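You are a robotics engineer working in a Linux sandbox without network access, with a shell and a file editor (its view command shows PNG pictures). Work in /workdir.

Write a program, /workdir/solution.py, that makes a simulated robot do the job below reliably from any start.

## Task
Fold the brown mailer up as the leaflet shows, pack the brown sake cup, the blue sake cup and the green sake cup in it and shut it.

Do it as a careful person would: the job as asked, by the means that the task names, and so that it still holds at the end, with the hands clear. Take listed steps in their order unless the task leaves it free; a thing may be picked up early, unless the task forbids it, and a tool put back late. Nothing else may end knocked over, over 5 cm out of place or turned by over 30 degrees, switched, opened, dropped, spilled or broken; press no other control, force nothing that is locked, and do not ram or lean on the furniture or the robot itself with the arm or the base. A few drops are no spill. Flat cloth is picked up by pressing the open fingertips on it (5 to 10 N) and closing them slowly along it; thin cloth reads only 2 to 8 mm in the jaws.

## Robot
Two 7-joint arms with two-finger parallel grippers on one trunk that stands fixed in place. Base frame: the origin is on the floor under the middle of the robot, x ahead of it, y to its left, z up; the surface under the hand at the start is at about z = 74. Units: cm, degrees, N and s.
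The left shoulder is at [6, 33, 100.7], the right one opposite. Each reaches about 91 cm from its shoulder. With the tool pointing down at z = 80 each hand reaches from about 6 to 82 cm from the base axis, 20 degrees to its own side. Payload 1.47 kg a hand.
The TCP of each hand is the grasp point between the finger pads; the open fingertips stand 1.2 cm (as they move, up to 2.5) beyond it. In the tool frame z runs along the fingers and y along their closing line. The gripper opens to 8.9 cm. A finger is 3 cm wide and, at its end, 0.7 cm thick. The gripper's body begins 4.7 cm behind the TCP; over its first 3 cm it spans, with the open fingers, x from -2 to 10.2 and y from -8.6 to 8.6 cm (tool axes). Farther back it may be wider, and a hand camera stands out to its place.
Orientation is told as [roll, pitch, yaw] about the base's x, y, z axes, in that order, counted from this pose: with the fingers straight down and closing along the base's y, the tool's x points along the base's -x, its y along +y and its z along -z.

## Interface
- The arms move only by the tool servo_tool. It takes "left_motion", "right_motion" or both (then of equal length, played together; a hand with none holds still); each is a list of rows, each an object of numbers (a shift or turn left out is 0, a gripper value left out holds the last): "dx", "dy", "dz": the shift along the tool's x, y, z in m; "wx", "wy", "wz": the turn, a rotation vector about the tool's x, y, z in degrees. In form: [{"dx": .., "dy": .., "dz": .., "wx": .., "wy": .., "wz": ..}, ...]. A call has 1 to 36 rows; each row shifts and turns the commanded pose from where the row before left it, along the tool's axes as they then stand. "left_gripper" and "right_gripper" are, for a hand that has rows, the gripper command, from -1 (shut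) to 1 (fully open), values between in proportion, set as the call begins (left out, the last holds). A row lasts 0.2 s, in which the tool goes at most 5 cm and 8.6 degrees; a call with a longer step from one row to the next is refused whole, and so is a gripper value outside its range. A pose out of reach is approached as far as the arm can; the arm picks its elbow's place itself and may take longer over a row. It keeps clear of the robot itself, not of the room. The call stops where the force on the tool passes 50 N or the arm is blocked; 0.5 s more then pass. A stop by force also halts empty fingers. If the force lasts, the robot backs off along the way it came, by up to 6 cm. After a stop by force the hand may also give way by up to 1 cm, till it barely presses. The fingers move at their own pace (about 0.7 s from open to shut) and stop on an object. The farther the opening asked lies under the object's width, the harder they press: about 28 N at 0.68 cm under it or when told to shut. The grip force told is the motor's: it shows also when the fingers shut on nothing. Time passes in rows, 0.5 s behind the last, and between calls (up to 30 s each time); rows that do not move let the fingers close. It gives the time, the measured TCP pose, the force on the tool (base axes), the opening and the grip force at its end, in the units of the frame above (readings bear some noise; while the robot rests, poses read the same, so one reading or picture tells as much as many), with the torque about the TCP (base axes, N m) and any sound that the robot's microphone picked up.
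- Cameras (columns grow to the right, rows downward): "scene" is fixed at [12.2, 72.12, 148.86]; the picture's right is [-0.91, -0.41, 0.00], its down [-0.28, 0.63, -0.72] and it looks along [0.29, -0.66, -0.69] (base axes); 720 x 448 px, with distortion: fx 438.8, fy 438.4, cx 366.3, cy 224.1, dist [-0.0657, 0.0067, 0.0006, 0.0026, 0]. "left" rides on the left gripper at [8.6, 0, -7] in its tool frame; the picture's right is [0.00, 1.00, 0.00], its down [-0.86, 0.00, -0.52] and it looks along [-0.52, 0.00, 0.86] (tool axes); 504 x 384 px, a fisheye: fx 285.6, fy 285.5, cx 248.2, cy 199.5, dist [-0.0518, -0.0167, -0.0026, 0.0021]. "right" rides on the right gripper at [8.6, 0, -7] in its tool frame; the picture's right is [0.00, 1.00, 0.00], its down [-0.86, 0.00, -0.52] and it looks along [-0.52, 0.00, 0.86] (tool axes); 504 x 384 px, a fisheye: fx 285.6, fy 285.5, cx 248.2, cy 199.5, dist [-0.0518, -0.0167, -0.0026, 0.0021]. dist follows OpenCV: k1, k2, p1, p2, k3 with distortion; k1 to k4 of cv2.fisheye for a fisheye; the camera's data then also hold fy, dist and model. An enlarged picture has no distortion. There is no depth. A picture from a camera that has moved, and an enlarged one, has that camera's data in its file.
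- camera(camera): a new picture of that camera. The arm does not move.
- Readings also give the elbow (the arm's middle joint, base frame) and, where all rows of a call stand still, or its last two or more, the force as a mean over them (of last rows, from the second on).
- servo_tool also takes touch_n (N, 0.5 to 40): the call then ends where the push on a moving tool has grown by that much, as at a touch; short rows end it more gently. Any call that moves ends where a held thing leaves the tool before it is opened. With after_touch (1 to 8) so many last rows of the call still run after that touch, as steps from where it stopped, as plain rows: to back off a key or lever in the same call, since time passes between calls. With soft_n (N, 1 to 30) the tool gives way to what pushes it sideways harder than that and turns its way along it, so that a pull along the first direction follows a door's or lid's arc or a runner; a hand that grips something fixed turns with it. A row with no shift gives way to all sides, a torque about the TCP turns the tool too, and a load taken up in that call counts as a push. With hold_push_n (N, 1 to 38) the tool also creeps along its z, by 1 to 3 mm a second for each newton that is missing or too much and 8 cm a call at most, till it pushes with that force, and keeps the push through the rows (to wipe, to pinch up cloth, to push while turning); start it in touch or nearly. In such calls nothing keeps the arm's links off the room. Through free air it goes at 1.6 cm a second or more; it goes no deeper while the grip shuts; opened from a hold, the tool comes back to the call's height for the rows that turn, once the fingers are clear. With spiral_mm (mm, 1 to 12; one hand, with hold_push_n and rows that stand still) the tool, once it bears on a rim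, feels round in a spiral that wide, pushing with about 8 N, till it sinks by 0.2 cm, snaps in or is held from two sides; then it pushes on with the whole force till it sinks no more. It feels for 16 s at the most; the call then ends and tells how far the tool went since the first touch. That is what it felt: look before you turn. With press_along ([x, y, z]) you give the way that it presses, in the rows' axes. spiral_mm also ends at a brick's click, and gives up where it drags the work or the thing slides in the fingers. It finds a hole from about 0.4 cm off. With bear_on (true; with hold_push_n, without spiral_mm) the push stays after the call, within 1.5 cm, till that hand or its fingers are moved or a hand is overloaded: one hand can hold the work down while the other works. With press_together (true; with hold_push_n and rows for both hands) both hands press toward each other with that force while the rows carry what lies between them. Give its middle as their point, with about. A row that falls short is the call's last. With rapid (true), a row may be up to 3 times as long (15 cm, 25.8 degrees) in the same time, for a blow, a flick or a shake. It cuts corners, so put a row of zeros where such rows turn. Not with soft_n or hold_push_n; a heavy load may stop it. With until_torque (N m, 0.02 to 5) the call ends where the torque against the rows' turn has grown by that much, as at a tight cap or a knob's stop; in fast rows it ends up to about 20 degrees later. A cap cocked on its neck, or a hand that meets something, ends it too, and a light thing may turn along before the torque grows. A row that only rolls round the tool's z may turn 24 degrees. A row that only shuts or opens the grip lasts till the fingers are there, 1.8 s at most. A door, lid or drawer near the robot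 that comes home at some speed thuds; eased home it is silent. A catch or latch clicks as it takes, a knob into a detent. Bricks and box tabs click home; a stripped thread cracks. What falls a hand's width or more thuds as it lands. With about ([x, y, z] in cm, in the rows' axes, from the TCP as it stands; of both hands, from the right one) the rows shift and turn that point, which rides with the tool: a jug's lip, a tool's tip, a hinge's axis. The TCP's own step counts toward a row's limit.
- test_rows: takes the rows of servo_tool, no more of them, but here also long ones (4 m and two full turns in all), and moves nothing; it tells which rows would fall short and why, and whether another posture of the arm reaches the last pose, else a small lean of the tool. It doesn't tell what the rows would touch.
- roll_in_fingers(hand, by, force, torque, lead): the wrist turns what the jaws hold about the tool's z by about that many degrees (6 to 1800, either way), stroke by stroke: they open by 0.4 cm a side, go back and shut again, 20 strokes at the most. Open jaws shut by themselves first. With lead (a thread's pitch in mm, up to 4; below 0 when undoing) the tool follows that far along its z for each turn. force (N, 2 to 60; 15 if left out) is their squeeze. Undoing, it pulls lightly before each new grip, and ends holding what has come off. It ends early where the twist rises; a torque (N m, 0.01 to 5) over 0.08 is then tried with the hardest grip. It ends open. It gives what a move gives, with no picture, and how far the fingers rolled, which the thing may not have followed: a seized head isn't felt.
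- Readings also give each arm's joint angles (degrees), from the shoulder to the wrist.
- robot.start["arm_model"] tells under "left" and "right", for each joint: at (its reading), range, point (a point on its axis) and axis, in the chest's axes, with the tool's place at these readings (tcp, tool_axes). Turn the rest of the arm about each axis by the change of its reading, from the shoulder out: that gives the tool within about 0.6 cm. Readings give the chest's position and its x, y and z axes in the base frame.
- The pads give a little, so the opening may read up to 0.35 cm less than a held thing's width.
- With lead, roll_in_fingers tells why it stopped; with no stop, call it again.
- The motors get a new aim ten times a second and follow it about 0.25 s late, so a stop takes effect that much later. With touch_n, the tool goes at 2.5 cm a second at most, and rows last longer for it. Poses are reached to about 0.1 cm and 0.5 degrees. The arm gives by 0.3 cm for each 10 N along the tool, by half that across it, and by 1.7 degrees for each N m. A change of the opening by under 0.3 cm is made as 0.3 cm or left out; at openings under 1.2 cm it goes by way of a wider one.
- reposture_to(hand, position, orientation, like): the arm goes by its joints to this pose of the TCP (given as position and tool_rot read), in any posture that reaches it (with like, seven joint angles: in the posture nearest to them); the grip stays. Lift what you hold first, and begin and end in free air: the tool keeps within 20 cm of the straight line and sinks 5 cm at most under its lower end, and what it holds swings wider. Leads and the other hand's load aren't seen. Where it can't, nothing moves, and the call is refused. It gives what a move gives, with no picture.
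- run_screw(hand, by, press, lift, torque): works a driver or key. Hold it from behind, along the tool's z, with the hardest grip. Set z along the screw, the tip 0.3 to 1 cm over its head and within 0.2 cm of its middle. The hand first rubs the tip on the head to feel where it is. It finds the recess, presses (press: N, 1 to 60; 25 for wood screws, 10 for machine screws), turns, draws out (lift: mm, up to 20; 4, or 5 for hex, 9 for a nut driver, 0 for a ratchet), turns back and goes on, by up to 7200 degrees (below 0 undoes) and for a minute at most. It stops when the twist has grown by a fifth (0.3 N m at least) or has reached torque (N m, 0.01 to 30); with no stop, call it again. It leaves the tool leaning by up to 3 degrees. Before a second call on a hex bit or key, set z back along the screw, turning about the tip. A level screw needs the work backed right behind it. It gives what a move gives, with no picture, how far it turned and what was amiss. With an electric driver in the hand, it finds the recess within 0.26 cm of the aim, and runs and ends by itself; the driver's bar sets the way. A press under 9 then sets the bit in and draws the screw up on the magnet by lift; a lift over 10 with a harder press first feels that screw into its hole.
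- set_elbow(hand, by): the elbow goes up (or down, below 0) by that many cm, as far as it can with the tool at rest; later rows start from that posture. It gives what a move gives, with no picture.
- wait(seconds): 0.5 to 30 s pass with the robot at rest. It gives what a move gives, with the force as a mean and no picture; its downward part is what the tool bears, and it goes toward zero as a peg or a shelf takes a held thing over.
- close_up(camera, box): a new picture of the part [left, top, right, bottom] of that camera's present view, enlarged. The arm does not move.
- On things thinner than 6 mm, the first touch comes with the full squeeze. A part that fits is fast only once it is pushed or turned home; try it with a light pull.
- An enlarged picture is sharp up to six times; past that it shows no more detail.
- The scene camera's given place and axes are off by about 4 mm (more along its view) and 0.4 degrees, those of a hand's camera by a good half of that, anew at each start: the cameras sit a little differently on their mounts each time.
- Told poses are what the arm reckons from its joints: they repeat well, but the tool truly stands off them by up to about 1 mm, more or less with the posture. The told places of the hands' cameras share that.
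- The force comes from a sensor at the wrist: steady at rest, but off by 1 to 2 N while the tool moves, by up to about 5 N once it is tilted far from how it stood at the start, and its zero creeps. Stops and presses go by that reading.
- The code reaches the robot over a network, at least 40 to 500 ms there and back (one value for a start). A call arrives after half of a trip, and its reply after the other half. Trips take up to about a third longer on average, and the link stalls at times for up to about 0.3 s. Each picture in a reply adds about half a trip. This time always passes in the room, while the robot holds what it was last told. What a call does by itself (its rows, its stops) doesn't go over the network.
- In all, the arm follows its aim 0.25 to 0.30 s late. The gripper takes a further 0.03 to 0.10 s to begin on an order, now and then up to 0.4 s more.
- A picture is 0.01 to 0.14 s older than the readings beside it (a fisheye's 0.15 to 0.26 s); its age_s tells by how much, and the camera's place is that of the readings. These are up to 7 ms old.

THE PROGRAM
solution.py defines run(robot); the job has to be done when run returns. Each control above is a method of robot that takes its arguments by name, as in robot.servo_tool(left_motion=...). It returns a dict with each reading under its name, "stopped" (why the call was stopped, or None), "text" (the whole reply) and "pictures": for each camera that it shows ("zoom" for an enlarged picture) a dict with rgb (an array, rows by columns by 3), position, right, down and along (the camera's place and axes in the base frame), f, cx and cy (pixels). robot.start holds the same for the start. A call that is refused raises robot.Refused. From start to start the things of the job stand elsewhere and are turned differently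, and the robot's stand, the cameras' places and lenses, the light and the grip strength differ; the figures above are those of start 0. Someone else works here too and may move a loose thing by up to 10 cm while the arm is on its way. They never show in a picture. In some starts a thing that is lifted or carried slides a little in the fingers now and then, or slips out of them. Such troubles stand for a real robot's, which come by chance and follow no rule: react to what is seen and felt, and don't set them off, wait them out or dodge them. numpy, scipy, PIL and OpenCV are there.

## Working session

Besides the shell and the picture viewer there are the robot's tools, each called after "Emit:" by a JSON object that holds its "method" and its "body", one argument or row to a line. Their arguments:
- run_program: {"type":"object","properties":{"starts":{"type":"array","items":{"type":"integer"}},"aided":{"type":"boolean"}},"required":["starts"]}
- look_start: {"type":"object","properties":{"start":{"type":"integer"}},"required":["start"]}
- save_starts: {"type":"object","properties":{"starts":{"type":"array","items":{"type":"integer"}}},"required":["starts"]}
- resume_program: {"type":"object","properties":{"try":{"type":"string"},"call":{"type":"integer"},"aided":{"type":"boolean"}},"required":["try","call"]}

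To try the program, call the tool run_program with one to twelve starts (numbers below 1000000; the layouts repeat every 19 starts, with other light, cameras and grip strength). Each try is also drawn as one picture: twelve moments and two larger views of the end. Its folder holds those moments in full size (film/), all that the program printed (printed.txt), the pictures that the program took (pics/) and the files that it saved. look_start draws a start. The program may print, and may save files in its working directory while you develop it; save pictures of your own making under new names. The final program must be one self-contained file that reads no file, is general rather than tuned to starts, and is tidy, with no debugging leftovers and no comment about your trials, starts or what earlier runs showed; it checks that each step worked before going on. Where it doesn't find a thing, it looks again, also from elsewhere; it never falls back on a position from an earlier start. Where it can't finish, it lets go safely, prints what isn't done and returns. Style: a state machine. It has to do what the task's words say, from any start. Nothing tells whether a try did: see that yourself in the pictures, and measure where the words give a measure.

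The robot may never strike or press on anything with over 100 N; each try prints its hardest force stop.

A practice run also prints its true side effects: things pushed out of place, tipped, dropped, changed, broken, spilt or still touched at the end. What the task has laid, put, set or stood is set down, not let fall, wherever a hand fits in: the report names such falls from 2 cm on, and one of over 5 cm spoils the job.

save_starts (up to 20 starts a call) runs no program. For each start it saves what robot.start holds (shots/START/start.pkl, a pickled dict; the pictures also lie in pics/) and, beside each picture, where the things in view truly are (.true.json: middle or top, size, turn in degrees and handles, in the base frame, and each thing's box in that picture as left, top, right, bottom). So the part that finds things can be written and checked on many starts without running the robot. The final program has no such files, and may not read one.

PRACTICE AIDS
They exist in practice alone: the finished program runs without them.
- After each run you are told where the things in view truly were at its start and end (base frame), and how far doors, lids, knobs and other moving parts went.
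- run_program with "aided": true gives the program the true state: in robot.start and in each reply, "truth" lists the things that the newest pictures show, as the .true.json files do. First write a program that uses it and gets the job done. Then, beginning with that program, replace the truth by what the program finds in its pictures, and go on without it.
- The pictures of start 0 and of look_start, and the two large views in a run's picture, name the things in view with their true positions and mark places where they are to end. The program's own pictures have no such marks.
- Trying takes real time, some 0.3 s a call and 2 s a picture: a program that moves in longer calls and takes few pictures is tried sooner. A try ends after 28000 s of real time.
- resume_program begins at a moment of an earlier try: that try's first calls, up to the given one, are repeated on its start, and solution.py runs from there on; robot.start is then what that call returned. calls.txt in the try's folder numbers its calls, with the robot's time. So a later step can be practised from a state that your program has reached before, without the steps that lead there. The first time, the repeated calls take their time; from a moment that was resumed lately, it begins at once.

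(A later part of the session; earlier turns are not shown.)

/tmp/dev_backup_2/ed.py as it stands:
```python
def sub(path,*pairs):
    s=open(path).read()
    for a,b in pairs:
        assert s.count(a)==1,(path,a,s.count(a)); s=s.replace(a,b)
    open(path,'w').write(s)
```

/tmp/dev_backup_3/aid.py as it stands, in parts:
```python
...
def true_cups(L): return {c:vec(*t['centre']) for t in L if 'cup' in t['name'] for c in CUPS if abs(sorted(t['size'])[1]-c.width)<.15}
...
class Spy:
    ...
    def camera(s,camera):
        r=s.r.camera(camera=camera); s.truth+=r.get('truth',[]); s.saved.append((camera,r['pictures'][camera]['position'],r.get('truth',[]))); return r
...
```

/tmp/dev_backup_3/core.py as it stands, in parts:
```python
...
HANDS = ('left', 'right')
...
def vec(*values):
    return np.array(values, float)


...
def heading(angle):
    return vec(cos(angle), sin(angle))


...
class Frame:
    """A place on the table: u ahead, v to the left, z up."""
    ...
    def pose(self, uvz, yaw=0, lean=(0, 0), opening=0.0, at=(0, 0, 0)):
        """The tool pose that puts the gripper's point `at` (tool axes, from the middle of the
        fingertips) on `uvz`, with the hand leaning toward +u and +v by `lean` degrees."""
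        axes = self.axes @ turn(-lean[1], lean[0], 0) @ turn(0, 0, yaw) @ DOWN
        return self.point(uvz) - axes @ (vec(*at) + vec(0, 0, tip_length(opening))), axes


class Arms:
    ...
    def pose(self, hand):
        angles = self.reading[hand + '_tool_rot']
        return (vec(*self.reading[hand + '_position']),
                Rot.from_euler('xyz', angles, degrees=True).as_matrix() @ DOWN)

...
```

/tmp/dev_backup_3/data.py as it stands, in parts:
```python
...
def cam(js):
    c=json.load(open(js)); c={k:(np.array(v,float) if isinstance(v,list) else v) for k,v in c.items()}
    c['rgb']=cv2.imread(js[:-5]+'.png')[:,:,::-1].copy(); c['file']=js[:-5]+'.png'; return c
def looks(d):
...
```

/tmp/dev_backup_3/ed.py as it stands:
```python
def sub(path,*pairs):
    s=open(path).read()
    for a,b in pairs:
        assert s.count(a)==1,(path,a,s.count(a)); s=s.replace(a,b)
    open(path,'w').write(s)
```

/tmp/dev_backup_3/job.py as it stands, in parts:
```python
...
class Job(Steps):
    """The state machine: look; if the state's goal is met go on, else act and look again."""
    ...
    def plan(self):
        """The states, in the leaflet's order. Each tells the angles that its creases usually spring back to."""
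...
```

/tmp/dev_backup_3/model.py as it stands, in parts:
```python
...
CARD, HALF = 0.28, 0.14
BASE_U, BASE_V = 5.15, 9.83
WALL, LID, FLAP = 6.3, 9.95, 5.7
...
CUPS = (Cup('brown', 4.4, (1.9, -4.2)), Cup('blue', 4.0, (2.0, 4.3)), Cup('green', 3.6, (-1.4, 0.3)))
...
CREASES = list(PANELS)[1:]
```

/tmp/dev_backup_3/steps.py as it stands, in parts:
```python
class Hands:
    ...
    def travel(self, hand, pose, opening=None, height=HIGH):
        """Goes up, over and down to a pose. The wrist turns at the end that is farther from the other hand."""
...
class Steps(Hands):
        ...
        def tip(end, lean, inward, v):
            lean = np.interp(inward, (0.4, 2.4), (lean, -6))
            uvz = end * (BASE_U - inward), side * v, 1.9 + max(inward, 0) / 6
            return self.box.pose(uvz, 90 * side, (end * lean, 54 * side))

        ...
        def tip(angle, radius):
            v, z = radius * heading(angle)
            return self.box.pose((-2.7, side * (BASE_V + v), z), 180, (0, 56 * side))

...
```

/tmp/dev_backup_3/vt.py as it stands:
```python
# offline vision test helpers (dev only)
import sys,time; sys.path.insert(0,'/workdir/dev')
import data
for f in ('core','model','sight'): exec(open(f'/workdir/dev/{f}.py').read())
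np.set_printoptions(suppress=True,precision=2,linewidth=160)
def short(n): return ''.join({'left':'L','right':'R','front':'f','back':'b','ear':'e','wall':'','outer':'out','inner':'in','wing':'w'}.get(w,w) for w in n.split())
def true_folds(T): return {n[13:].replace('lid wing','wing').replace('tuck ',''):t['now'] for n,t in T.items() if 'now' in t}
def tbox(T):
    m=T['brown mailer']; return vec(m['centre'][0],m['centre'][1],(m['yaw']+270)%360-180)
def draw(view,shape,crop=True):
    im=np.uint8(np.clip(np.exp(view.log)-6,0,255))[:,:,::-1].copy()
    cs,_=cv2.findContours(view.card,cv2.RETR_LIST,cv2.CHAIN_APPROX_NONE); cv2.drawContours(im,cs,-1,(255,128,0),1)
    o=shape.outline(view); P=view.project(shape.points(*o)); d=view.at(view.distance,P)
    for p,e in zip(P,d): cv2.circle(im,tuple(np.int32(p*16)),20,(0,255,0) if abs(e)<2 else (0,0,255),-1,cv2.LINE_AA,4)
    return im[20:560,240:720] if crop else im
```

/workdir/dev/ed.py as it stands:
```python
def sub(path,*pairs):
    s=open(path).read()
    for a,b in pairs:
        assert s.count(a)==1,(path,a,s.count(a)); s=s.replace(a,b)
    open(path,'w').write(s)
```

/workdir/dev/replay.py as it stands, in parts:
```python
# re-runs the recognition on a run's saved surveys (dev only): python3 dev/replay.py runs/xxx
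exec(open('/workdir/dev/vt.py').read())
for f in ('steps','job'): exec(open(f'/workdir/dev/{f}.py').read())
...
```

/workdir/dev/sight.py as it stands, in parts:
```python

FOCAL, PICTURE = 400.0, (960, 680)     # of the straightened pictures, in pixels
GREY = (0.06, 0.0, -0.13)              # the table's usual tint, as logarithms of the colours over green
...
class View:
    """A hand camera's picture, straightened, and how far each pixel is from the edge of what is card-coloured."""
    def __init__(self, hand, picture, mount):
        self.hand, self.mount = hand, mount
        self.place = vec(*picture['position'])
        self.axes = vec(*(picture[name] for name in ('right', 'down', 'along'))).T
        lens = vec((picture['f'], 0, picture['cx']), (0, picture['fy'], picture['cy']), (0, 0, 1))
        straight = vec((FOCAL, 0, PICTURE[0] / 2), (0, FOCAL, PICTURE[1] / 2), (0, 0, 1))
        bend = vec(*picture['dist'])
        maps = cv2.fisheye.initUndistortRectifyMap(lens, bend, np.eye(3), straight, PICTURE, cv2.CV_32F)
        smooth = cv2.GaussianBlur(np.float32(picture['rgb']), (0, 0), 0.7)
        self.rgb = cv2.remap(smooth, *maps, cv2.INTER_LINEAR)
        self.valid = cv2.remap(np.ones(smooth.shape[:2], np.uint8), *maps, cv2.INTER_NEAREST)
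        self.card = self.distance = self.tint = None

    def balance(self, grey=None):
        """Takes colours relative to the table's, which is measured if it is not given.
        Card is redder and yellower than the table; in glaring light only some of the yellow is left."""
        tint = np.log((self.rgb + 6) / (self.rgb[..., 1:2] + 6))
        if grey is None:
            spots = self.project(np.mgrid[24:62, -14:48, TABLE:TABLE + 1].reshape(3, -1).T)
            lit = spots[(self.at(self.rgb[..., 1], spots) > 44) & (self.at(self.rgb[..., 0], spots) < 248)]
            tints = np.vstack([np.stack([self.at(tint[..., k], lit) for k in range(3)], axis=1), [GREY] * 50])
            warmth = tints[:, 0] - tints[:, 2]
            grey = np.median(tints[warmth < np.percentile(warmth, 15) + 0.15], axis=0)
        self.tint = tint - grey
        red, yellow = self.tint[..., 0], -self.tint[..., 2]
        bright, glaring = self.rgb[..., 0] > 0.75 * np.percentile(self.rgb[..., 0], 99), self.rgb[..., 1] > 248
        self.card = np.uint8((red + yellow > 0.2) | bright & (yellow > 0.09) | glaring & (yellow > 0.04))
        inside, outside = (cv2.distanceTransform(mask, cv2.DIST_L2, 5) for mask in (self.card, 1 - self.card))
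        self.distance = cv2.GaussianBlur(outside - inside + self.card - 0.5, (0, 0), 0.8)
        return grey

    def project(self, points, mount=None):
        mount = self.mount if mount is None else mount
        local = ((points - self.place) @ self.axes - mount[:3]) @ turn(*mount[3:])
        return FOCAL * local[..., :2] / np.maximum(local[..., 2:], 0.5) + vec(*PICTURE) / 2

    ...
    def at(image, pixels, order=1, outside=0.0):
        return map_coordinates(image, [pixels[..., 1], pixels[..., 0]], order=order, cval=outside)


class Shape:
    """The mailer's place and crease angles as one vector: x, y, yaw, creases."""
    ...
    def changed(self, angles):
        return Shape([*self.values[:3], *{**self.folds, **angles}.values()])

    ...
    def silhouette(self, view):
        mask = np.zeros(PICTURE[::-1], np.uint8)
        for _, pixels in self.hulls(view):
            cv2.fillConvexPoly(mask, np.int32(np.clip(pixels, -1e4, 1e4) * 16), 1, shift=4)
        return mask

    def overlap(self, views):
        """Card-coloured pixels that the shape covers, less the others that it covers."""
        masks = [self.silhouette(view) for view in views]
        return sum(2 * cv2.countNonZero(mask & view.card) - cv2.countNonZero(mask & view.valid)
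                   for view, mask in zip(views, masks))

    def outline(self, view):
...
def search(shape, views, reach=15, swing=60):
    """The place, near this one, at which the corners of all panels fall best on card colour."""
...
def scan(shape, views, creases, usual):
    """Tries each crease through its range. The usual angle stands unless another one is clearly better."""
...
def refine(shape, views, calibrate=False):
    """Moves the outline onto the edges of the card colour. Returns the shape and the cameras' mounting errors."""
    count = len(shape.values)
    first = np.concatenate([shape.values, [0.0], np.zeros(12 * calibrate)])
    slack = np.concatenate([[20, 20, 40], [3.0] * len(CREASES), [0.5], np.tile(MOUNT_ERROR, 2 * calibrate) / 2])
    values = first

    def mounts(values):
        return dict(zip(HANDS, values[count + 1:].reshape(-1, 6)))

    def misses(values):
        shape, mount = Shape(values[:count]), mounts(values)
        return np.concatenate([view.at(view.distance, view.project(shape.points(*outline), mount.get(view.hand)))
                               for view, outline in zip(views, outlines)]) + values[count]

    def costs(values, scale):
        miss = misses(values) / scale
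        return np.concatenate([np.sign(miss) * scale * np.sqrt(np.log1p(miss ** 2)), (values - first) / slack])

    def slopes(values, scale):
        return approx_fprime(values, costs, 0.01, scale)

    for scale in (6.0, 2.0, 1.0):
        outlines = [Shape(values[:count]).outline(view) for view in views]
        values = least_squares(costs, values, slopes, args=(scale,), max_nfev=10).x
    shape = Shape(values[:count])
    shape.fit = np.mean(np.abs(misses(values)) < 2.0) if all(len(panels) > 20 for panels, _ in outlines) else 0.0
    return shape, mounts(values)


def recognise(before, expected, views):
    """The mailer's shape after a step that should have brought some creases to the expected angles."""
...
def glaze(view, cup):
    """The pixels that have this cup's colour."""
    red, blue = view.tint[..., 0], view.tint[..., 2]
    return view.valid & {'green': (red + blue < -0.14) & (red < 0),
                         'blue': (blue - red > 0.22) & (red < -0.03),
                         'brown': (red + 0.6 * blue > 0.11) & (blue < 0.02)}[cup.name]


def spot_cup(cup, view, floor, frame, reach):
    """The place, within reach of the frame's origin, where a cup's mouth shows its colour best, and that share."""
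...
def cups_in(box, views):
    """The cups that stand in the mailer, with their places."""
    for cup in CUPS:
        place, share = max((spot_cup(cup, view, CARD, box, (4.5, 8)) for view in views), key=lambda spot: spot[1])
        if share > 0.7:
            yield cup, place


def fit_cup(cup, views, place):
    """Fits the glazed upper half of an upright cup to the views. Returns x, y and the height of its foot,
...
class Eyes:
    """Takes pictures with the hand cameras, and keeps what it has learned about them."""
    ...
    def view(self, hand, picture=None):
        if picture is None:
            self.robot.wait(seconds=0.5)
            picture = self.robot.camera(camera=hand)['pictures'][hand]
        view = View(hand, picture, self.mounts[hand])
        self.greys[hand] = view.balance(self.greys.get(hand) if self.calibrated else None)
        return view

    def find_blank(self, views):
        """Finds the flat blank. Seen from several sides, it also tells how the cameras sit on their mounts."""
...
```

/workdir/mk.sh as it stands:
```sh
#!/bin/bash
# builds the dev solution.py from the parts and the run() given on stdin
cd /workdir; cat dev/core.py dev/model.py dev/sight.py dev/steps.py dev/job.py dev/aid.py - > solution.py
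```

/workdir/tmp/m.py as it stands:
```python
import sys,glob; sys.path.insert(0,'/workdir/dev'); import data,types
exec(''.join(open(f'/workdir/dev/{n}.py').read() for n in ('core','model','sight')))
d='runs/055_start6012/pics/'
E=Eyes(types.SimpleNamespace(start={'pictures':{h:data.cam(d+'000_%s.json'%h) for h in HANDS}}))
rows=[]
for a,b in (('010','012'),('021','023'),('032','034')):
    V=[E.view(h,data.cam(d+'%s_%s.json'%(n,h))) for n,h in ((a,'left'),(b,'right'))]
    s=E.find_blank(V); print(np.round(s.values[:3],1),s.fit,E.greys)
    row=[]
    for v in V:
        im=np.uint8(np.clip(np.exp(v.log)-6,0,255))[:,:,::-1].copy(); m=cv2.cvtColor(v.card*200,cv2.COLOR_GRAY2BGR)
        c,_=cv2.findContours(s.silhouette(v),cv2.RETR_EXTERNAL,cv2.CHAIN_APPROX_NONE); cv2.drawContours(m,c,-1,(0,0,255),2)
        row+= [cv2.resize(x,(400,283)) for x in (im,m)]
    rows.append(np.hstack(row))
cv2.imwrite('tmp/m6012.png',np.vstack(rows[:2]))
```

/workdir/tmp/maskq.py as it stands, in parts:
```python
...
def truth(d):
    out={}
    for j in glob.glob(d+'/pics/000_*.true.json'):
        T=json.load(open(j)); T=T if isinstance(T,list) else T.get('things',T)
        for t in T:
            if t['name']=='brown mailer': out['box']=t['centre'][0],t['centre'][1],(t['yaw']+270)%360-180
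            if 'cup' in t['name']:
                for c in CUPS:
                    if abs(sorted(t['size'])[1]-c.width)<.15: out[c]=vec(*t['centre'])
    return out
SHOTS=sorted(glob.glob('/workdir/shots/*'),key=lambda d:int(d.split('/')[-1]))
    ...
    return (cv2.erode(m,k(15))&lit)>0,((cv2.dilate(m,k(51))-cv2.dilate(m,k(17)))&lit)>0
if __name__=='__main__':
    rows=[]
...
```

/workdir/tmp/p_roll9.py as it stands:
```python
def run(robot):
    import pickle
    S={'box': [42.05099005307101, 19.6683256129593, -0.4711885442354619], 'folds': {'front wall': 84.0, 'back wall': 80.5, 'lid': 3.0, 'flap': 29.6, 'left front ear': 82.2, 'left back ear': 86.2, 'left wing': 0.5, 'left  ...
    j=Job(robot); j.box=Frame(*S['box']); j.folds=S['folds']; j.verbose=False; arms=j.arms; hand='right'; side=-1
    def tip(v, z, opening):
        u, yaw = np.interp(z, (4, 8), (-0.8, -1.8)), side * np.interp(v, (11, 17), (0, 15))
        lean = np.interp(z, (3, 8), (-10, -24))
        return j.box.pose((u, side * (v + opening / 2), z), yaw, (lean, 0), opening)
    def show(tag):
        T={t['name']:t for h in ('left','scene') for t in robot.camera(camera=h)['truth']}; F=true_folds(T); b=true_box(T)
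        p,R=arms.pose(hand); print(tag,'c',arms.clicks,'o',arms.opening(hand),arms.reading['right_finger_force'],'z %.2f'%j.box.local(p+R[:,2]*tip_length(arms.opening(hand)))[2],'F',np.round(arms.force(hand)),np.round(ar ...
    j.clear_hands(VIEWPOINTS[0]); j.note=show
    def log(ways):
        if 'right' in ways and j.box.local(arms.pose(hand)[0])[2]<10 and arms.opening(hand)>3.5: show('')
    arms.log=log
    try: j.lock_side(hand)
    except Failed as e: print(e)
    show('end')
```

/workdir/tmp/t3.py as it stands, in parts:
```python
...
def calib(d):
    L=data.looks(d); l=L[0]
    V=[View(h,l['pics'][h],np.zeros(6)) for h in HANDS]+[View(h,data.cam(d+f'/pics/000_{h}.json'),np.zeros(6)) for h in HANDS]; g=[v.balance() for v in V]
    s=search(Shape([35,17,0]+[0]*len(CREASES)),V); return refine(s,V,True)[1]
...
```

```bash
cd /workdir && python3 - <<'E'
import sys; sys.path.insert(0,'dev')
from ed import sub
sub('dev/sight.py',
("""        bright, glaring = self.rgb[..., 0] > 0.75 * np.percentile(self.rgb[..., 0], 99), self.rgb[..., 1] > 248
        self.card = np.uint8((red + yellow > 0.2) | bright & (yellow > 0.09) | glaring & (yellow > 0.04))
""","""        bright = self.rgb[..., 0] > 0.75 * np.percentile(self.rgb[..., 0], 99)
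        self.card = np.uint8((red + yellow > 0.2) | bright & (yellow - 0.4 * red > 0.07))
"""))
sub('dev/vt.py',("np.clip(np.exp(view.log)-6,0,255)","view.rgb"))
E
python3 tmp/maskq.py | head -6; sed -i 's/np.clip(np.exp(v.log)-6,0,255)/v.rgb/; s/tmp\/m6012.png/tmp\/m6012b.png/; s/rows\[:2\]/rows[:1]/' tmp/m.py; python3 tmp/m.py
cat > tmp/gain.py <<'E'
# replays logged runs with a camera's exposure changed; compares with the truth
exec(open('/workdir/dev/vt.py').read())
for f in ('steps','job','aid'): exec(open(f'/workdir/dev/{f}.py').read())
import types
from multiprocessing import Pool
USUAL={s.name:s.usual for s in Job.__new__(Job).plan()}
def expose(p,g,rng):
    x=p['rgb'].astype(np.float32)
    if g[0]=='gain': x=x*g[1]
    if g[0]=='dark': x=x*g[1]+cv2.GaussianBlur(rng.normal(0,6,x.shape),(0,0),.6)
    if g[0]=='sun':
        yy,xx=np.mgrid[:384,:504]; s=1+(g[1]-1)/(1+np.exp(-(xx*.8+yy*.6-300)/12))[...,None]*1.0
        x=x*s; x=np.where(x>170,170+70*np.tanh((x-170)/70),x)
    return dict(p,rgb=np.uint8(np.clip(x,0,255)))
def one(a):
    d,G=a; rng=np.random.default_rng(1); L=data.looks(d); ex=lambda h,p:expose(p,G.get(h,('none',)),rng)
    E=Eyes(types.SimpleNamespace(start={'pictures':{h:ex(h,data.cam(d+f'/pics/000_{h}.json')) for h in HANDS}}))
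    out=[]; worst=[1,0,0]
    for i,l in enumerate(L):
        V=[E.view(h,ex(h,p)) for h,p in l['all'][-2:]]; T={t['name']:t for t in l['truth']}
        if i==0: s=E.find_blank(V); out.append('cal %d q%.2f'%(E.calibrated,s.fit))
        else:
            slid=np.abs(s.values[:3]-l['box']).max()>2.2; U={} if slid else USUAL[l['state']]
            s=recognise(Shape([*l['box'],*s.values[3:]]),U,V)
        b=tbox(T) if 'brown mailer' in T else l['box']; worst=[min(worst[0],s.fit),max(worst[1],np.linalg.norm(s.values[:2]-b[:2])),max(worst[2],abs(s.values[2]-b[2]))]
        out+=['%d:%s=%.0f/%.0f'%(i,short(k),v,l['folds'][k]) for k,v in s.folds.items() if i and k in U and abs(v-l['folds'][k])>7]
        if 'pack' in l['state'] and not slid:
            C={c.name:p for c,p in cups_in(s.frame,V)}; want=[c.name for c in CUPS][:1+[c.name in l['state'] for c in CUPS].index(True)]
            if list(C)!=want: out.append('%d:in %s'%(i,list(C)))
            if len(l['all'])>=4:
                cup=[c for c in CUPS if c.name in l['state']][0]; W=[E.view(h,ex(h,p)) for h,p in l['all'][-4:-2]]; t=true_cups(L[0]['truth'])[cup]
                sp,sh=spot_cup(cup,W[0],.5,Frame(44,-30,0),(22,18)); p=fit_cup(cup,W[:1],sp)[0]; p,sh2=fit_cup(cup,W,p)
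                out.append('%s %.2f %.2f e%.1f z%.1f'%(cup.name[:2],sh,sh2,np.linalg.norm(p[:2]-t[:2]),p[2]))
    return '%s %s | q%.2f e%.2f y%.1f | %s'%(d[-8:],' '.join(h[0]+g[0]+str(g[1]) for h,g in G.items()),*worst,' '.join(out))
if __name__=='__main__':
    cv2.setNumThreads(1)
    jobs=eval(sys.argv[1])
    with Pool(min(len(jobs),os.cpu_count()) if (os:=__import__('os')) else 1) as P:
        for r in P.imap(one,jobs): print(r,flush=True)
E
nproc; time OMP_NUM_THREADS=1 python3 tmp/gain.py "[('runs/052_start3042',G) for G in ({},{'right':('gain',1.55)},{'right':('gain',1.7)},{'left':('gain',1.8)},{'right':('dark',.4),'left':('dark',.45)},{'right':('sun',1.6),'left':('sun',1.7)})]"
```

```text
236
miss 0.09 false 0.00 238 r [0.14 0.33] [-0.01 -0.  ] [ 0.07 -0.09] [193 154 114]
miss 0.06 false 0.00 6012 r [-0.01  0.  ] [-0.15 -0.11] [ 0.06 -0.13] [254 254 208]
miss 0.00 false 0.03 11 l [0.32 0.34] [0.   0.03] [ 0.08 -0.14] [183 145 101]
miss 0.01 false 0.03 281 r [0.31 0.34] [-0.    0.02] [ 0.06 -0.15] [175 140  97]
miss 0.02 false 0.01 246 r [0.25 0.33] [-0.01  0.02] [ 0.02 -0.09] [163 137 102]
[39.9 15.9 14.7] 0.8985507246376812 {'left': array([ 0.01004128,  0.        , -0.09656705]), 'right': array([ 0.06,  0.  , -0.13])}
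[39.9 15.7 14.8] 0.9639498432601881 {'left': array([ 0.01004128,  0.        , -0.09656705]), 'right': array([ 0.06,  0.  , -0.13])}
[40.1 15.9 14.8] 0.9073783359497645 {'left': array([ 0.01004128,  0.        , -0.09656705]), 'right': array([ 0.06,  0.  , -0.13])}
2
tart3042  | q0.89 e0.17 y0.5 | cal 1 q0.96 br 0.99 0.97 e3.2 z1.1 bl 0.94 0.97 e0.2 z1.0 gr 0.99 1.00 e0.1 z1.0
tart3042 rgain1.55 | q0.87 e0.15 y0.5 | cal 1 q0.92 br 1.00 0.96 e3.1 z1.0 bl 0.96 0.98 e0.1 z1.0 gr 0.81 0.85 e0.2 z0.8
tart3042 rgain1.7 | q0.54 e0.81 y0.6 | cal 0 q0.62 3:flap=3/30 4:b=73/82 7:Rfe=96/82 7:Rbe=92/82 8:Rout=36/51 br 0.98 0.95 e3.5 z0.8 bl 0.94 0.98 e0.3 z0.8 gr 0.73 0.77 e0.1 z0.6 17:flap=16/80 19:Lw=18/95 20:lid=16/91
tart3042 lgain1.8 | q0.64 e0.45 y0.9 | cal 1 q0.82 3:flap=8/30 4:b=74/82 br 0.98 0.97 e3.3 z1.0 bl 0.96 0.97 e0.2 z0.9 gr 0.99 0.99 e0.2 z1.0
tart3042 rdark0.4 ldark0.45 | q0.20 e12.03 y93.5 | cal 0 q0.26 12:b=60/87 br 0.64 0.57 e3.5 z0.8 15:in ['blue'] bl 0.89 0.89 e0.3 z0.8 16:in ['blue', 'green'] gr 0.95 0.94 e0.1 z0.7 17:flap=60/80
tart3042 rsun1.6 lsun1.7 | q0.57 e0.35 y0.5 | cal 0 q0.70 br 0.95 0.82 e3.4 z0.7 bl 0.92 0.97 e0.3 z0.7 gr 1.00 1.00 e0.3 z0.8 17:flap=16/80 18:Rw=24/95
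real	2m40.684s
user	5m0.682s
sys	0m0.773s
```

View /workdir/tmp/m6012b.png

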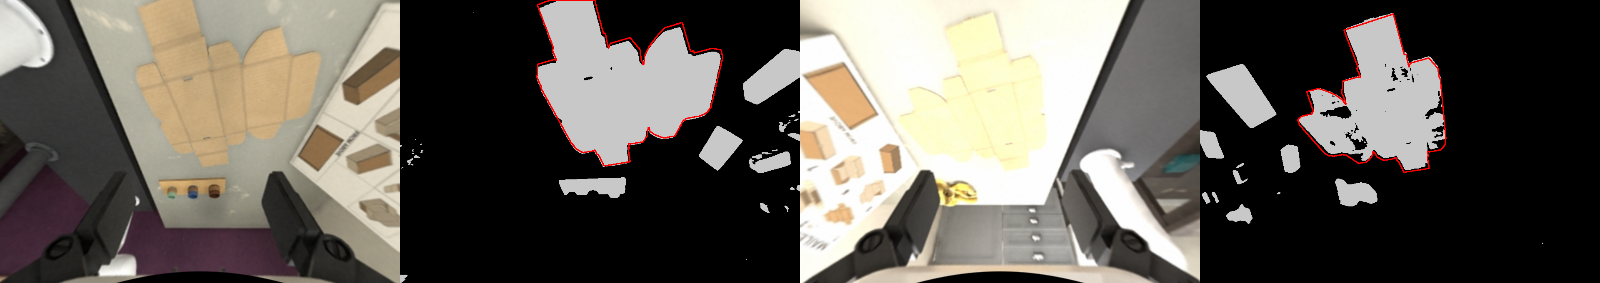

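```bash
cd /workdir && cat > tmp/g2.py <<'E'
exec(open('/workdir/tmp/gain.py').read().split("if __name__=='__main__':\n    cv2")[0])
rng=np.random.default_rng(1); d='runs/055_start6012/pics/'
S={h:data.cam(d+'000_%s.json'%h) for h in HANDS}; P={(h,i):data.cam(d+'%s_%s.json'%(n,h)) for i,ns in enumerate((('010','012'),('021','023'),('032','034'))) for n,h in zip(ns,HANDS)}
def mk(h,p): v=View(h,p,np.zeros(6)); v.balance(); return v
V={k:mk(k[0],p) for k,p in P.items()}; V.update({(h,'s'):mk(h,S[h]) for h in HANDS})
s0=Shape([39.8,15.3,15]+[0]*len(CREASES))
for name,keys in (('L0',[('left',0)]),('Ls',[('left','s')]),('R0',[('right',0)]),('R1',[('right',1)])):
    s,m=refine(s0,[V[k] for k in keys]); print(name,s.values[:3],'%.2f'%s.fit)
for name,keys in (('L0s',[('left',0),('left','s')]),('Lall',[k for k in V if k[0]=='left']),('Rall',[k for k in V if k[0]=='right']),('all',list(V)),('0s',[k for k in V if k[1] in (0,'s')])):
    s,m=refine(s0,[V[k] for k in keys],True); print(name,s.values[:3],'%.2f'%s.fit,m['left'],m['right'],{short(k):round(v) for k,v in s.folds.items() if abs(v)>3})
L=data.looks('runs/052_start3042'); T=[]
for i,h,g in ((0,'left',('sun',1.7)),(0,'right',('sun',1.6)),(0,'right',('gain',1.7)),(18,'left',('sun',1.7))):
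    v=mk(h,expose(L[i]['pics'][h],g,rng)); T.append(np.vstack([cv2.resize(x,(320,227),interpolation=cv2.INTER_AREA) for x in (np.uint8(v.rgb)[:,:,::-1],cv2.cvtColor(v.card*200,cv2.COLOR_GRAY2BGR))]))
cv2.imwrite('tmp/g2.png',np.hstack(T))
E
python3 tmp/g2.py
```

```text
L0 [39.66 15.44 14.54] 0.97
Ls [39.68 15.27 14.57] 0.95
R0 [39.76 15.49 14.86] 0.85
R1 [39.75 15.38 15.08] 0.98
L0s [39.78 15.37 14.61] 0.96 [ 0.14  0.17  0.17  0.24 -0.03 -0.13] [0. 0. 0. 0. 0. 0.] {}
Lall [39.8  15.37 14.68] 0.96 [ 0.14  0.15  0.17  0.21  0.01 -0.18] [0. 0. 0. 0. 0. 0.] {}
Rall [39.88 15.67 14.75] 0.00 [-0. -0.  0. -0. -0. -0.] [ 0.24  0.26 -0.24 -0.15 -0.41  0.01] {}
all [39.81 15.42 14.64] 0.00 [ 0.17  0.24  0.17  0.32 -0.01 -0.17] [ 0.37  0.1  -0.34 -0.11 -0.48  0.  ] {'Lfe': -3}
0s [39.82 15.44 14.64] 0.00 [ 0.23  0.25  0.25  0.4  -0.08 -0.19] [ 0.18  0.13 -0.37 -0.11 -0.27  0.06] {'Lfe': -4}
```

View /workdir/tmp/g2.png

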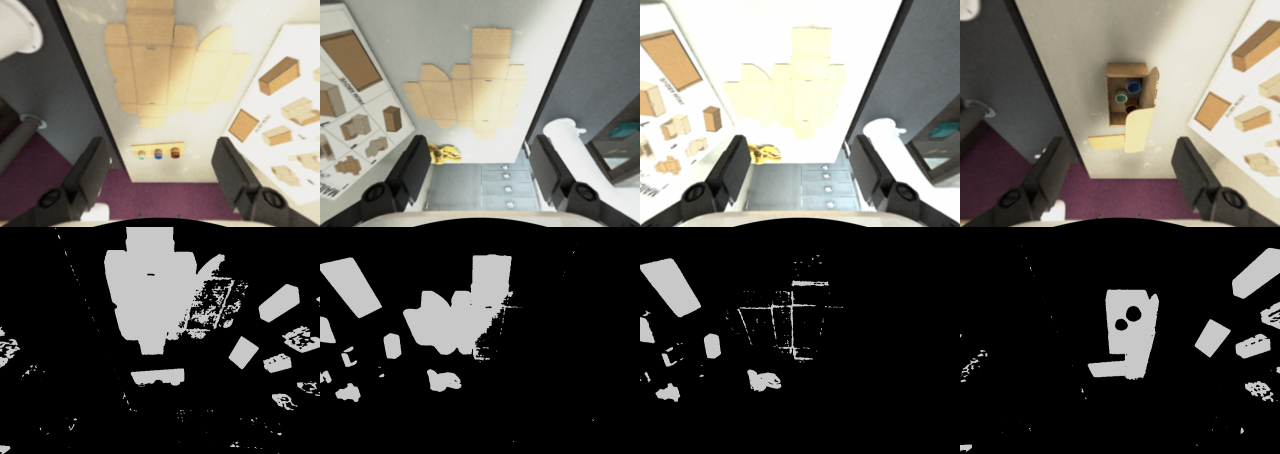

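```bash
cd /workdir && python3 - <<'E'
import sys; sys.path.insert(0,'dev')
from ed import sub
sub('dev/sight.py',
("""        self.distance = cv2.GaussianBlur(outside - inside + self.card - 0.5, (0, 0), 0.8)
""","""        self.distance = cv2.GaussianBlur(outside - inside + self.card - 0.5, (0, 0), 0.8)
        washed_out = (self.rgb[..., 1] > 248) & (self.distance > 6)
        self.valid[washed_out], self.distance[washed_out] = 0, 6
"""),
("if all(len(panels) > 20 for panels, _ in outlines) else 0.0","if sum(len(panels) for panels, _ in outlines) > 80 else 0.0"),
("""        smooth = cv2.GaussianBlur(np.float32(picture['rgb']), (0, 0), 0.7)
""","""        gain = max(1.0, 170 / np.percentile(picture['rgb'], 97))
        smooth = cv2.GaussianBlur(gain * np.float32(picture['rgb']), (0, 0), 0.7 * gain)
"""))
E
python3 tmp/m.py | cut -c1-40; python3 - <<'E'
import glob,cv2,numpy as np
print(np.percentile([np.percentile(cv2.imread(f),97) for f in glob.glob('/workdir/runs/0[345]*/pics/*t.png')[::7]],[0,1,10,50,90]))
E
time OMP_NUM_THREADS=1 python3 tmp/gain.py "[('runs/052_start3042',G) for G in ({'right':('gain',1.7)},{'left':('gain',1.9)},{'right':('dark',.45)},{'left':('dark',.5)},{'right':('sun',1.4),'left':('sun',1.45)},{'right':('gain',2.2)})]"
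```

```text
[39.8 15.4 14.6] 0.9552238805970149 {'le
[39.8 15.4 14.7] 0.9658703071672355 {'le
[39.8 15.4 14.7] 0.9595238095238096 {'le
[157.   158.55 182.   208.5  231.  ]
tart3042 rgain1.7 | q0.65 e0.30 y0.8 | cal 1 q0.86 4:b=74/82 8:Rout=39/51 12:Lout=98/89 br 0.93 0.77 e3.4 z0.7 bl 0.96 0.99 e0.4 z0.9 gr 0.96 0.92 e3.8 z-0.6 20:lid=12/91
tart3042 lgain1.9 | q0.74 e0.20 y0.8 | cal 1 q0.90 br 0.99 0.97 e3.3 z1.0 bl 0.96 0.97 e0.2 z1.0 gr 1.00 0.99 e0.2 z1.1
tart3042 rdark0.45 | q0.88 e0.16 y0.5 | cal 1 q0.94 br 0.80 0.70 e3.3 z1.0 bl 0.92 0.96 e0.2 z0.9 gr 0.98 0.99 e0.2 z0.9
tart3042 ldark0.5 | q0.90 e0.16 y0.5 | cal 1 q0.94 br 0.99 0.97 e3.2 z1.1 bl 0.95 0.98 e0.2 z1.0 gr 0.99 1.00 e0.2 z1.1
tart3042 rsun1.4 lsun1.45 | q0.89 e0.12 y0.6 | cal 1 q0.92 br 0.98 0.94 e3.1 z1.1 bl 0.96 0.98 e0.1 z1.1 gr 1.00 1.00 e0.1 z1.1
tart3042 rgain2.2 | q0.75 e0.26 y0.7 | cal 1 q0.88 8:Rout=64/51 12:Lout=99/89 br 0.91 0.75 e3.4 z0.8 bl 0.93 0.99 e0.3 z0.8 gr 0.69 0.63 e0.2 z0.5 20:lid=12/91
real	2m11.592s
user	3m41.040s
sys	0m0.780s
```

```bash
cd /workdir && cat > tmp/cupq.py <<'E'
exec(open('/workdir/tmp/maskq.py').read().split("if __name__")[0])
def run(rule):
    R={c:[] for c in CUPS}
    for d in SHOTS:
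        T=truth(d)
        for h in HANDS:
            v=View(h,data.cam(d+'/pics/000_%s.json'%h),np.zeros(6)); v.balance()
            for c in CUPS:
                if c not in T: continue
                p=v.project(T[c]+[[3,0,2],[-3,0,2],[0,3,2],[0,-3,2]])
                if v.at(v.rgb[...,0],p).min()<1 or (h=='left' and d[-3:] not in('213','228','239','268','264')): continue
                for k,g in enumerate(rule):
                    globals()['glaze']=g; sp,sh=spot_cup(c,v,.5,Frame(44,-30,0),(22,18)); p,s2=fit_cup(c,[v],sp)
                    R[c].append((k,sh,s2,np.linalg.norm(p[:2]-T[c][:2]),d.split('/')[-1]+h[0]))
    for c in CUPS:
        for k in range(len(rule)):
            r=[x for x in R[c] if x[0]==k]; A=np.array([x[1:4] for x in r])
            print(c.name,k,len(r),'median',np.median(A,0),'bad:',' '.join('%s(%.2f %.2f e%.1f)'%(x[4],*x[1:4]) for x in r if x[1]<.75 or x[2]<.75 or x[3]>.9))
def new(view,cup):
    red, blue = view.tint[..., 0], view.tint[..., 2]
    return view.valid & {'green': (red + blue < -0.14) & (red < -0.08),
                         'blue': (blue - red > 0.22) & (red < -0.08),
                         'brown': (red + 0.6 * blue > 0.11) & (blue < 0.02)}[cup.name]
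run([glaze,new])
E
python3 tmp/cupq.py
cat > tmp/g3.py <<'E'
exec(open('/workdir/tmp/gain.py').read().split("if __name__=='__main__':\n    cv2")[0])
rng=np.random.default_rng(1); L=data.looks('runs/052_start3042'); l=L[20]
V=[View(h,expose(p,('gain',1.7) if h=='right' else ('n',),rng),l['mounts'][h]) for h,p in l['all'][-2:]]; V[0].balance(l['greys']['left']); V[1].balance(vec(*GREY))
before=Shape([*l['box'],*L[19]['folds'].values()]); exp={'lid':91}; T=[]
for guess,cr in ((before.changed(exp),exp),(before,exp),(before,CREASES*2)):
    placed=refine(search(guess,V),V)[0].changed(guess.folds); r=refine(scan(placed,V,cr,guess.folds),V)[0]; s=scan(r,V,exp,guess.folds)
    print(s.values[:3],'%.2f'%r.fit,[s.overlap([v]) for v in V],{short(k):round(v) for k,v in s.folds.items() if k in('lid','flap','back wall')})
E
python3 tmp/g3.py
```

```text
brown 0 115 median [0.96 0.97 0.32] bad: 
brown 1 115 median [0.96 0.97 0.32] bad: 
blue 0 102 median [0.93 0.99 0.25] bad: 206r(0.75 0.79 e0.4)
blue 1 102 median [0.88 0.95 0.27] bad: 16r(0.72 0.81 e0.3) 206r(0.63 0.66 e0.4) 224r(0.73 0.80 e0.2) 277r(0.63 0.67 e0.1) 294r(0.72 0.77 e0.4)
green 0 32 median [0.92 0.93 0.29] bad: 
green 1 32 median [0.85 0.93 0.22] bad: 
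[41.59  7.11 -0.48] 0.86 [22416, 8662] {'b': 91, 'lid': 16, 'flap': 77}
[41.59  7.11 -0.48] 0.87 [22439, 8672] {'b': 91, 'lid': 16, 'flap': 75}
[41.61  7.12 -0.51] 0.85 [22438, 8843] {'b': 93, 'lid': 12, 'flap': 80}
```

```bash
cd /workdir && cat >> tmp/g3.py <<'E'
for lid in (91,60,40,16,0):
    t=s.changed({'lid':lid,'back wall':90}); print(lid,[t.overlap([v]) for v in V],[cv2.countNonZero(t.silhouette(v)&(1-v.valid)) for v in V])
cv2.imwrite('tmp/g3.png',cv2.resize(np.hstack([draw(v,s) for v in V]),None,fx=.75,fy=.75,interpolation=cv2.INTER_AREA))
E
python3 tmp/g3.py | tail -5
python3 - <<'E'
s=open('/workdir/tmp/cupq.py').read()
s=s.replace("(red + blue < -0.14) & (red < -0.08)","(red + blue < -0.14) & (red < blue / 2)").replace("(blue - red > 0.22) & (red < -0.08)","(blue - red > 0.22) & (red < -0.03) & (view.rgb[...,0]<248)").replace("run([glaze,new])","run([new])")
open('/workdir/tmp/cupq.py','w').write(s)
E
python3 tmp/cupq.py
```

```text
91 [20937, 8410] [0, 365]
60 [17293, 6693] [0, 2074]
40 [18705, 7419] [0, 3707]
16 [22198, 8407] [0, 4442]
0 [17538, 8095] [0, 8278]
brown 0 115 median [0.96 0.97 0.32] bad: 
blue 0 102 median [0.93 0.99 0.25] bad: 206r(0.75 0.79 e0.4)
green 0 32 median [0.88 0.93 0.25] bad: 
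```

View /workdir/tmp/g3.png

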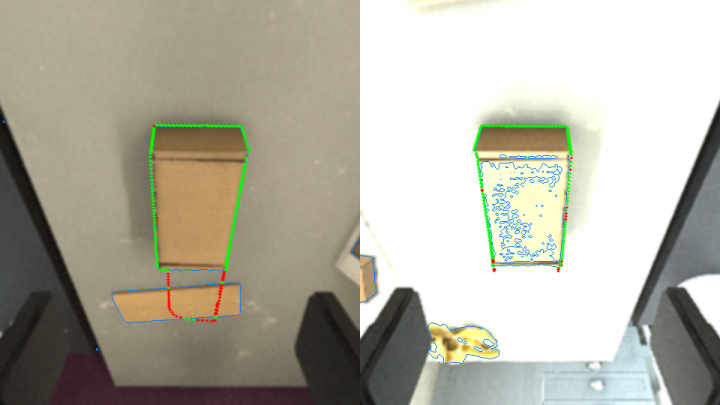

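```bash
cd /workdir && python3 - <<'E'
import sys; sys.path.insert(0,'dev')
from ed import sub
sub('dev/sight.py',
("""        washed_out = (self.rgb[..., 1] > 248) & (self.distance > 6)
        self.valid[washed_out], self.distance[washed_out] = 0, 6
""","""        washed_out = (self.rgb[..., 1] > 248) & (self.distance > 6)
        self.valid[washed_out], self.distance[washed_out] = 0, 6
        self.votes = np.float32(2.0 * self.card - self.valid - 0.5 * washed_out)
"""),
("self.card = self.distance = self.tint = None","self.card = self.distance = self.tint = self.votes = None"),
('''        """Card-coloured pixels that the shape covers, less the others that it covers."""
        masks = [self.silhouette(view) for view in views]
        return sum(2 * cv2.countNonZero(mask & view.card) - cv2.countNonZero(mask & view.valid)
                   for view, mask in zip(views, masks))
''','''        """Card-coloured pixels that the shape covers, less the others that it covers; washed-out ones count half."""
        masks = [self.silhouette(view) for view in views]
        return sum(cv2.mean(view.votes, mask)[0] * cv2.countNonZero(mask) for view, mask in zip(views, masks))
'''),
("(red + blue < -0.14) & (red < 0),","(red + blue < -0.14) & (red < blue / 2),"),
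("(blue - red > 0.22) & (red < -0.03),","(blue - red > 0.22) & (red < -0.03) & (view.rgb[..., 0] < 248),"))
E
time OMP_NUM_THREADS=1 python3 tmp/gain.py "[('runs/052_start3042',G) for G in ({'right':('gain',1.7)},{'right':('gain',2.2)})]+[('runs/052_start2017',G) for G in ({'right':('gain',1.9)},{'left':('gain',1.8)})]+[(d,{}) for d in ('runs/052_start2017','runs/051_start4100','runs/039_start113','runs/039_start110')]"
```

```text
tart3042 rgain1.7 | q0.56 e0.30 y0.9 | cal 1 q0.86 4:b=75/82 7:Rfe=96/82 7:Rbe=92/82 12:Lout=98/89 br 0.93 0.77 e3.4 z0.7 bl 0.96 0.99 e0.4 z0.9 gr 0.76 0.80 e0.1 z0.6
tart3042 rgain2.2 | q0.71 e0.30 y0.7 | cal 1 q0.88 6:Lfe=48/82 6:Lbe=101/82 7:Rfe=49/82 7:Rbe=95/82 12:Lout=99/89 br 0.91 0.75 e3.4 z0.8 bl 0.93 0.99 e0.3 z0.8 gr 0.61 0.63 e0.1 z0.5
tart2017 rgain1.9 | q0.64 e0.23 y0.8 | cal 1 q0.94 8:Rout=32/51 br 0.98 0.98 e0.2 z1.2 bl 0.94 0.96 e0.3 z1.2 gr 0.84 0.83 e0.3 z1.2
tart2017 lgain1.8 | q0.85 e0.34 y0.5 | cal 1 q0.92 br 0.99 0.99 e0.0 z1.1 bl 0.95 0.96 e0.1 z1.1 gr 0.99 0.99 e0.1 z1.0
tart2017  | q0.84 e0.18 y0.5 | cal 1 q0.94 br 0.99 0.99 e0.1 z1.0 bl 0.94 0.96 e0.2 z1.0 gr 0.97 0.99 e0.2 z1.0
tart4100  | q0.89 e0.17 y0.5 | cal 1 q0.97 br 0.99 0.99 e0.2 z1.1 bl 0.94 0.97 e0.2 z1.0 gr 0.98 0.98 e0.1 z1.1
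start113  | q0.83 e0.13 y0.6 | cal 1 q0.96 br 0.98 0.97 e0.2 z0.9 bl 0.94 0.98 e0.1 z0.8 16:in ['brown', 'blue'] gr 0.97 1.00 e0.1 z0.8 gr 0.98 0.99 e0.5 z0.8
start110  | q0.88 e0.27 y0.8 | cal 1 q0.95 br 0.98 0.98 e0.1 z1.0 bl 0.96 0.96 e0.1 z1.0 gr 0.98 0.98 e0.1 z1.0
real	2m45.408s
user	5m9.041s
sys	0m0.914s
```

```bash
cd /workdir && cat > tmp/p_hook.py <<'E'
def run(robot):
    j=Job(robot); j.box=box=Frame(36.04,14.79,.37); arms=j.arms; real=robot.servo_tool
    class R:
        Refused=robot.Refused
        def servo_tool(s,left_motion,**kw):
            print(robot.test_rows(left_motion=left_motion)['text'][:200])
            for i,row in enumerate(left_motion):
                r=real(left_motion=[row],**kw)
                if i>8 or r['stopped']: print(i+1,np.round(r['left_position'],1),np.round(r['left_tool_rot']).astype(int),np.round(r['left_joint angles']).astype(int),np.round(r['left_elbow']).astype(int),np.round(r['left_contact_force']).astype(int),np.round(r['left_ft_torque'],1),(r['stopped'] or '')[:30])
                if r['stopped']: break
            robot.camera(camera='scene'); robot.camera(camera='right')
            return r
    arms.robot=R(); L=arms.reading; print(L['left_position'],L['left_joint angles'],L['right_position'])
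    edge=vec(WALL+LID,HALF*0-HALF)+FLAP*heading(25); edge=vec(WALL+LID,0)+FLAP*heading(25)+HALF*heading(-65); tip=edge-1.7*heading(78)
    try: j.travel('left',box.pose((BASE_U+tip[0]+1,-4,HALF+tip[1]),270,(12,0),at=(0,-1.4,0)),0.0,height=16)
    except Failed as e: print(e)
E
./mk.sh < tmp/p_hook.py; python3 - <<'E'
import cv2,numpy as np
cv2.imwrite('/workdir/tmp/e8029.png',cv2.imread('/workdir/runs/055_start8029/film/11_285s.png'))
E
```

```text
(no output)
```

Emit:
{"method": "resume_program", "body": {
  "try": "055_start8029",
  "call": 106
}}

```text
start 8029: the program ran to its end; ended at 286 s after 19 calls; force stops 1, the hardest at 50 N; side effects: cup box right inner is still touched; picture: runs/061_start8029/film.png
truly, at the start (base frame, cm): brown mailer middle [36.8, 14.9, 74.1], turned -99.0 degrees; sake cup middle [45.9, -21.1, 76.8], turned -87.0 degrees; brown mailer inside top [37.2, 14.8, 74.3], turned -99.0 degrees; sake cup middle [37.4, -21.6, 76.8], turned -87.0 degrees; sake cup middle [29.0, -22.1, 76.8], turned -87.0 degrees; brown mailer back wall middle [45.1, 13.7, 74.1], turned to -0.0 degrees (shut 90.0, open 0.0); brown mailer lid middle [53.1, 12.5, 74.1], turned to -0.0 degrees (shut 90.0, open 0.0); brown mailer right back ear middle [43.2, 2.1, 74.1], turned to 0.0 degrees (shut 90.0, open 0.0); order board middle [37.4, -21.6, 74.4], turned -87.0 degrees; brown mailer left back ear middle [46.6, 25.3, 74.1], turned to 0.0 degrees (shut 90.0, open 0.0); brown mailer right lid wing middle [51.4, 1.6, 74.1], turned to 0.0 degrees (shut 90.0, open 0.0); brown mailer left lid wing middle [54.7, 23.3, 74.1], turned to 0.0 degrees (shut 90.0, open 0.0); brown mailer right outer wall middle [34.9, 2.0, 74.1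], turned to -0.0 degrees (shut 90.0, open 0.0); brown mailer left outer wall middle [38.8, 27.7, 74.1], turned to -0.0 degrees (shut 90.0, open 0.0); brown mailer front wall middle [28.6, 16.1, 74.1], turned to 0.0 degrees (shut 90.0, open 0.0); brown mailer tuck flap middle [60.8, 11.3, 74.1], turned to -0.0 degrees (shut 90.0, open 0.0)
truly, at the end (base frame, cm): brown mailer middle [36.1, 14.9, 74.2], turned -90.0 degrees; sake cup middle [45.9, -21.1, 76.8], turned -87.0 degrees; brown mailer inside top [36.5, 14.9, 74.3], turned -90.0 degrees; sake cup middle [37.4, -21.6, 76.8], turned -87.0 degrees; sake cup middle [29.0, -22.1, 76.8], turned -87.0 degrees; brown mailer right wall top middle [36.2, -1.6, 74.2], turned to -0.3 degrees (shut 90.0, open 0.0); brown mailer right inner wall middle [36.3, -5.0, 74.1], turned to 0.3 degrees (shut 90.0, open 0.0); brown mailer right outer wall middle [36.2, 1.9, 74.2], turned to 0.0 degrees (shut 90.0, open 0.0); brown mailer right front ear middle [30.6, 3.1, 77.1], turned to -1.2 degrees (shut 90.0, open 0.0); brown mailer tuck flap middle [59.9, 15.1, 75.6], turned to 30.7 degrees (shut 90.0, open 0.0); brown mailer right back ear middle [44.3, 3.2, 74.2], turned to 0.1 degrees (shut 90.0, open 0.0); mailer leaflet middle [78.3, 17.6, 87.3], turned -101.0 degrees; brown mailer lid middle [52.5, 15.0, 74.1], turned to 0.0 degrees (shut 90.0, open 0.0); brown mailer right lid wing middle [52.6, 4.0, 74.2], turned to 0.1 degrees (shut 90.0, open 0.0); brown mailer front wall middle [30.6, 14.9, 77.2], turned to 82.7 degrees (shut 90.0, open 0.0); brown mailer back wall middle [44.4, 15.0, 74.2], turned to -0.0 degrees (shut 90.0, open 0.0)
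truly, parts that move: brown mailer back wall turns from 90 (shut) to 0 (open) degrees: -0 at the start, -0 to -0 on the way, -0 at the end; brown mailer lid turns from 90 (shut) to 0 (open) degrees: -0 at the start, -0 to 0.1 on the way, 0 at the end; brown mailer right back ear turns from 90 (shut) to 0 (open) degrees: 0 at the start, 0 to 0.1 on the way, 0.1 at the end; brown mailer left back ear turns from 90 (shut) to 0 (open) degrees: 0 at the start, 0 to 0 on the way, 0 at the end; brown mailer right lid wing turns from 90 (shut) to 0 (open) degrees: 0 at the start, 0 to 0.1 on the way, 0.1 at the end; brown mailer left lid wing turns from 90 (shut) to 0 (open) degrees: 0 at the start, 0 to 0.1 on the way, 0.1 at the end; brown mailer right outer wall turns from 90 (shut) to 0 (open) degrees: -0 at the start, -0 to -0 on the way, 0 at the end; brown mailer left outer wall turns from 90 (shut) to 0 (open) degrees: -0 at the start, -0 to -0 on the way, 0 at the end
[42.03, 31.24, 105.2] [-118.5, 41.4, 130.2, 125.6, -17.6, 79.7, 111.2] [36.06, -2.04, 76.26]
every row is in reach
10 [60.6 15.  93.1] [-10  -3 -89] [-21  40  54  82 -25  81 123] [ 27  37 121] [0 0 0] [-0.  -0.1  0. ] 
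11 [62.8 12.9 91.5] [-11  -2 -90] [-12  48  50  70 -28  86 124] [ 30  34 118] [ 0 -1  0] [0.1 0.  0. ] 
12 [65.2 11.  90.1] [-12   0 -90] [ -3  56  46  55 -30  91 123] [ 32  31 114] [0 0 0] [ 0. -0.  0.] 
13 [65.3 10.9 87.1] [-12   0 -90] [ -4  58  47  58 -32  88 124] [ 33  31 113] [0 0 1] [-0. -0.  0.] 
14 [65.3 10.8 84.1] [-12   0 -90] [ -4  59  46  60 -32  85 124] [ 33  31 113] [0 0 2] [-0. -0.  0.] 
15 [65.3 10.8 80.8] [-12   0 -90] [ -4  61  44  62 -33  81 125] [ 34  31 112] [0 0 0] [ 0. -0.  0.] 
16 [65.3 10.9 79.2] [-12   0 -90] [ -5  62  44  62 -33  79 125] [ 34  32 111] [0 0 1] [-0. -0.  0.] stopped in row 1 (left hand): 
the arm was stopped: stopped in row 1 (left hand): the force on the tool passed its limit at 50 N (the readings are from after the stop); the commanded pose is now the measured one
```

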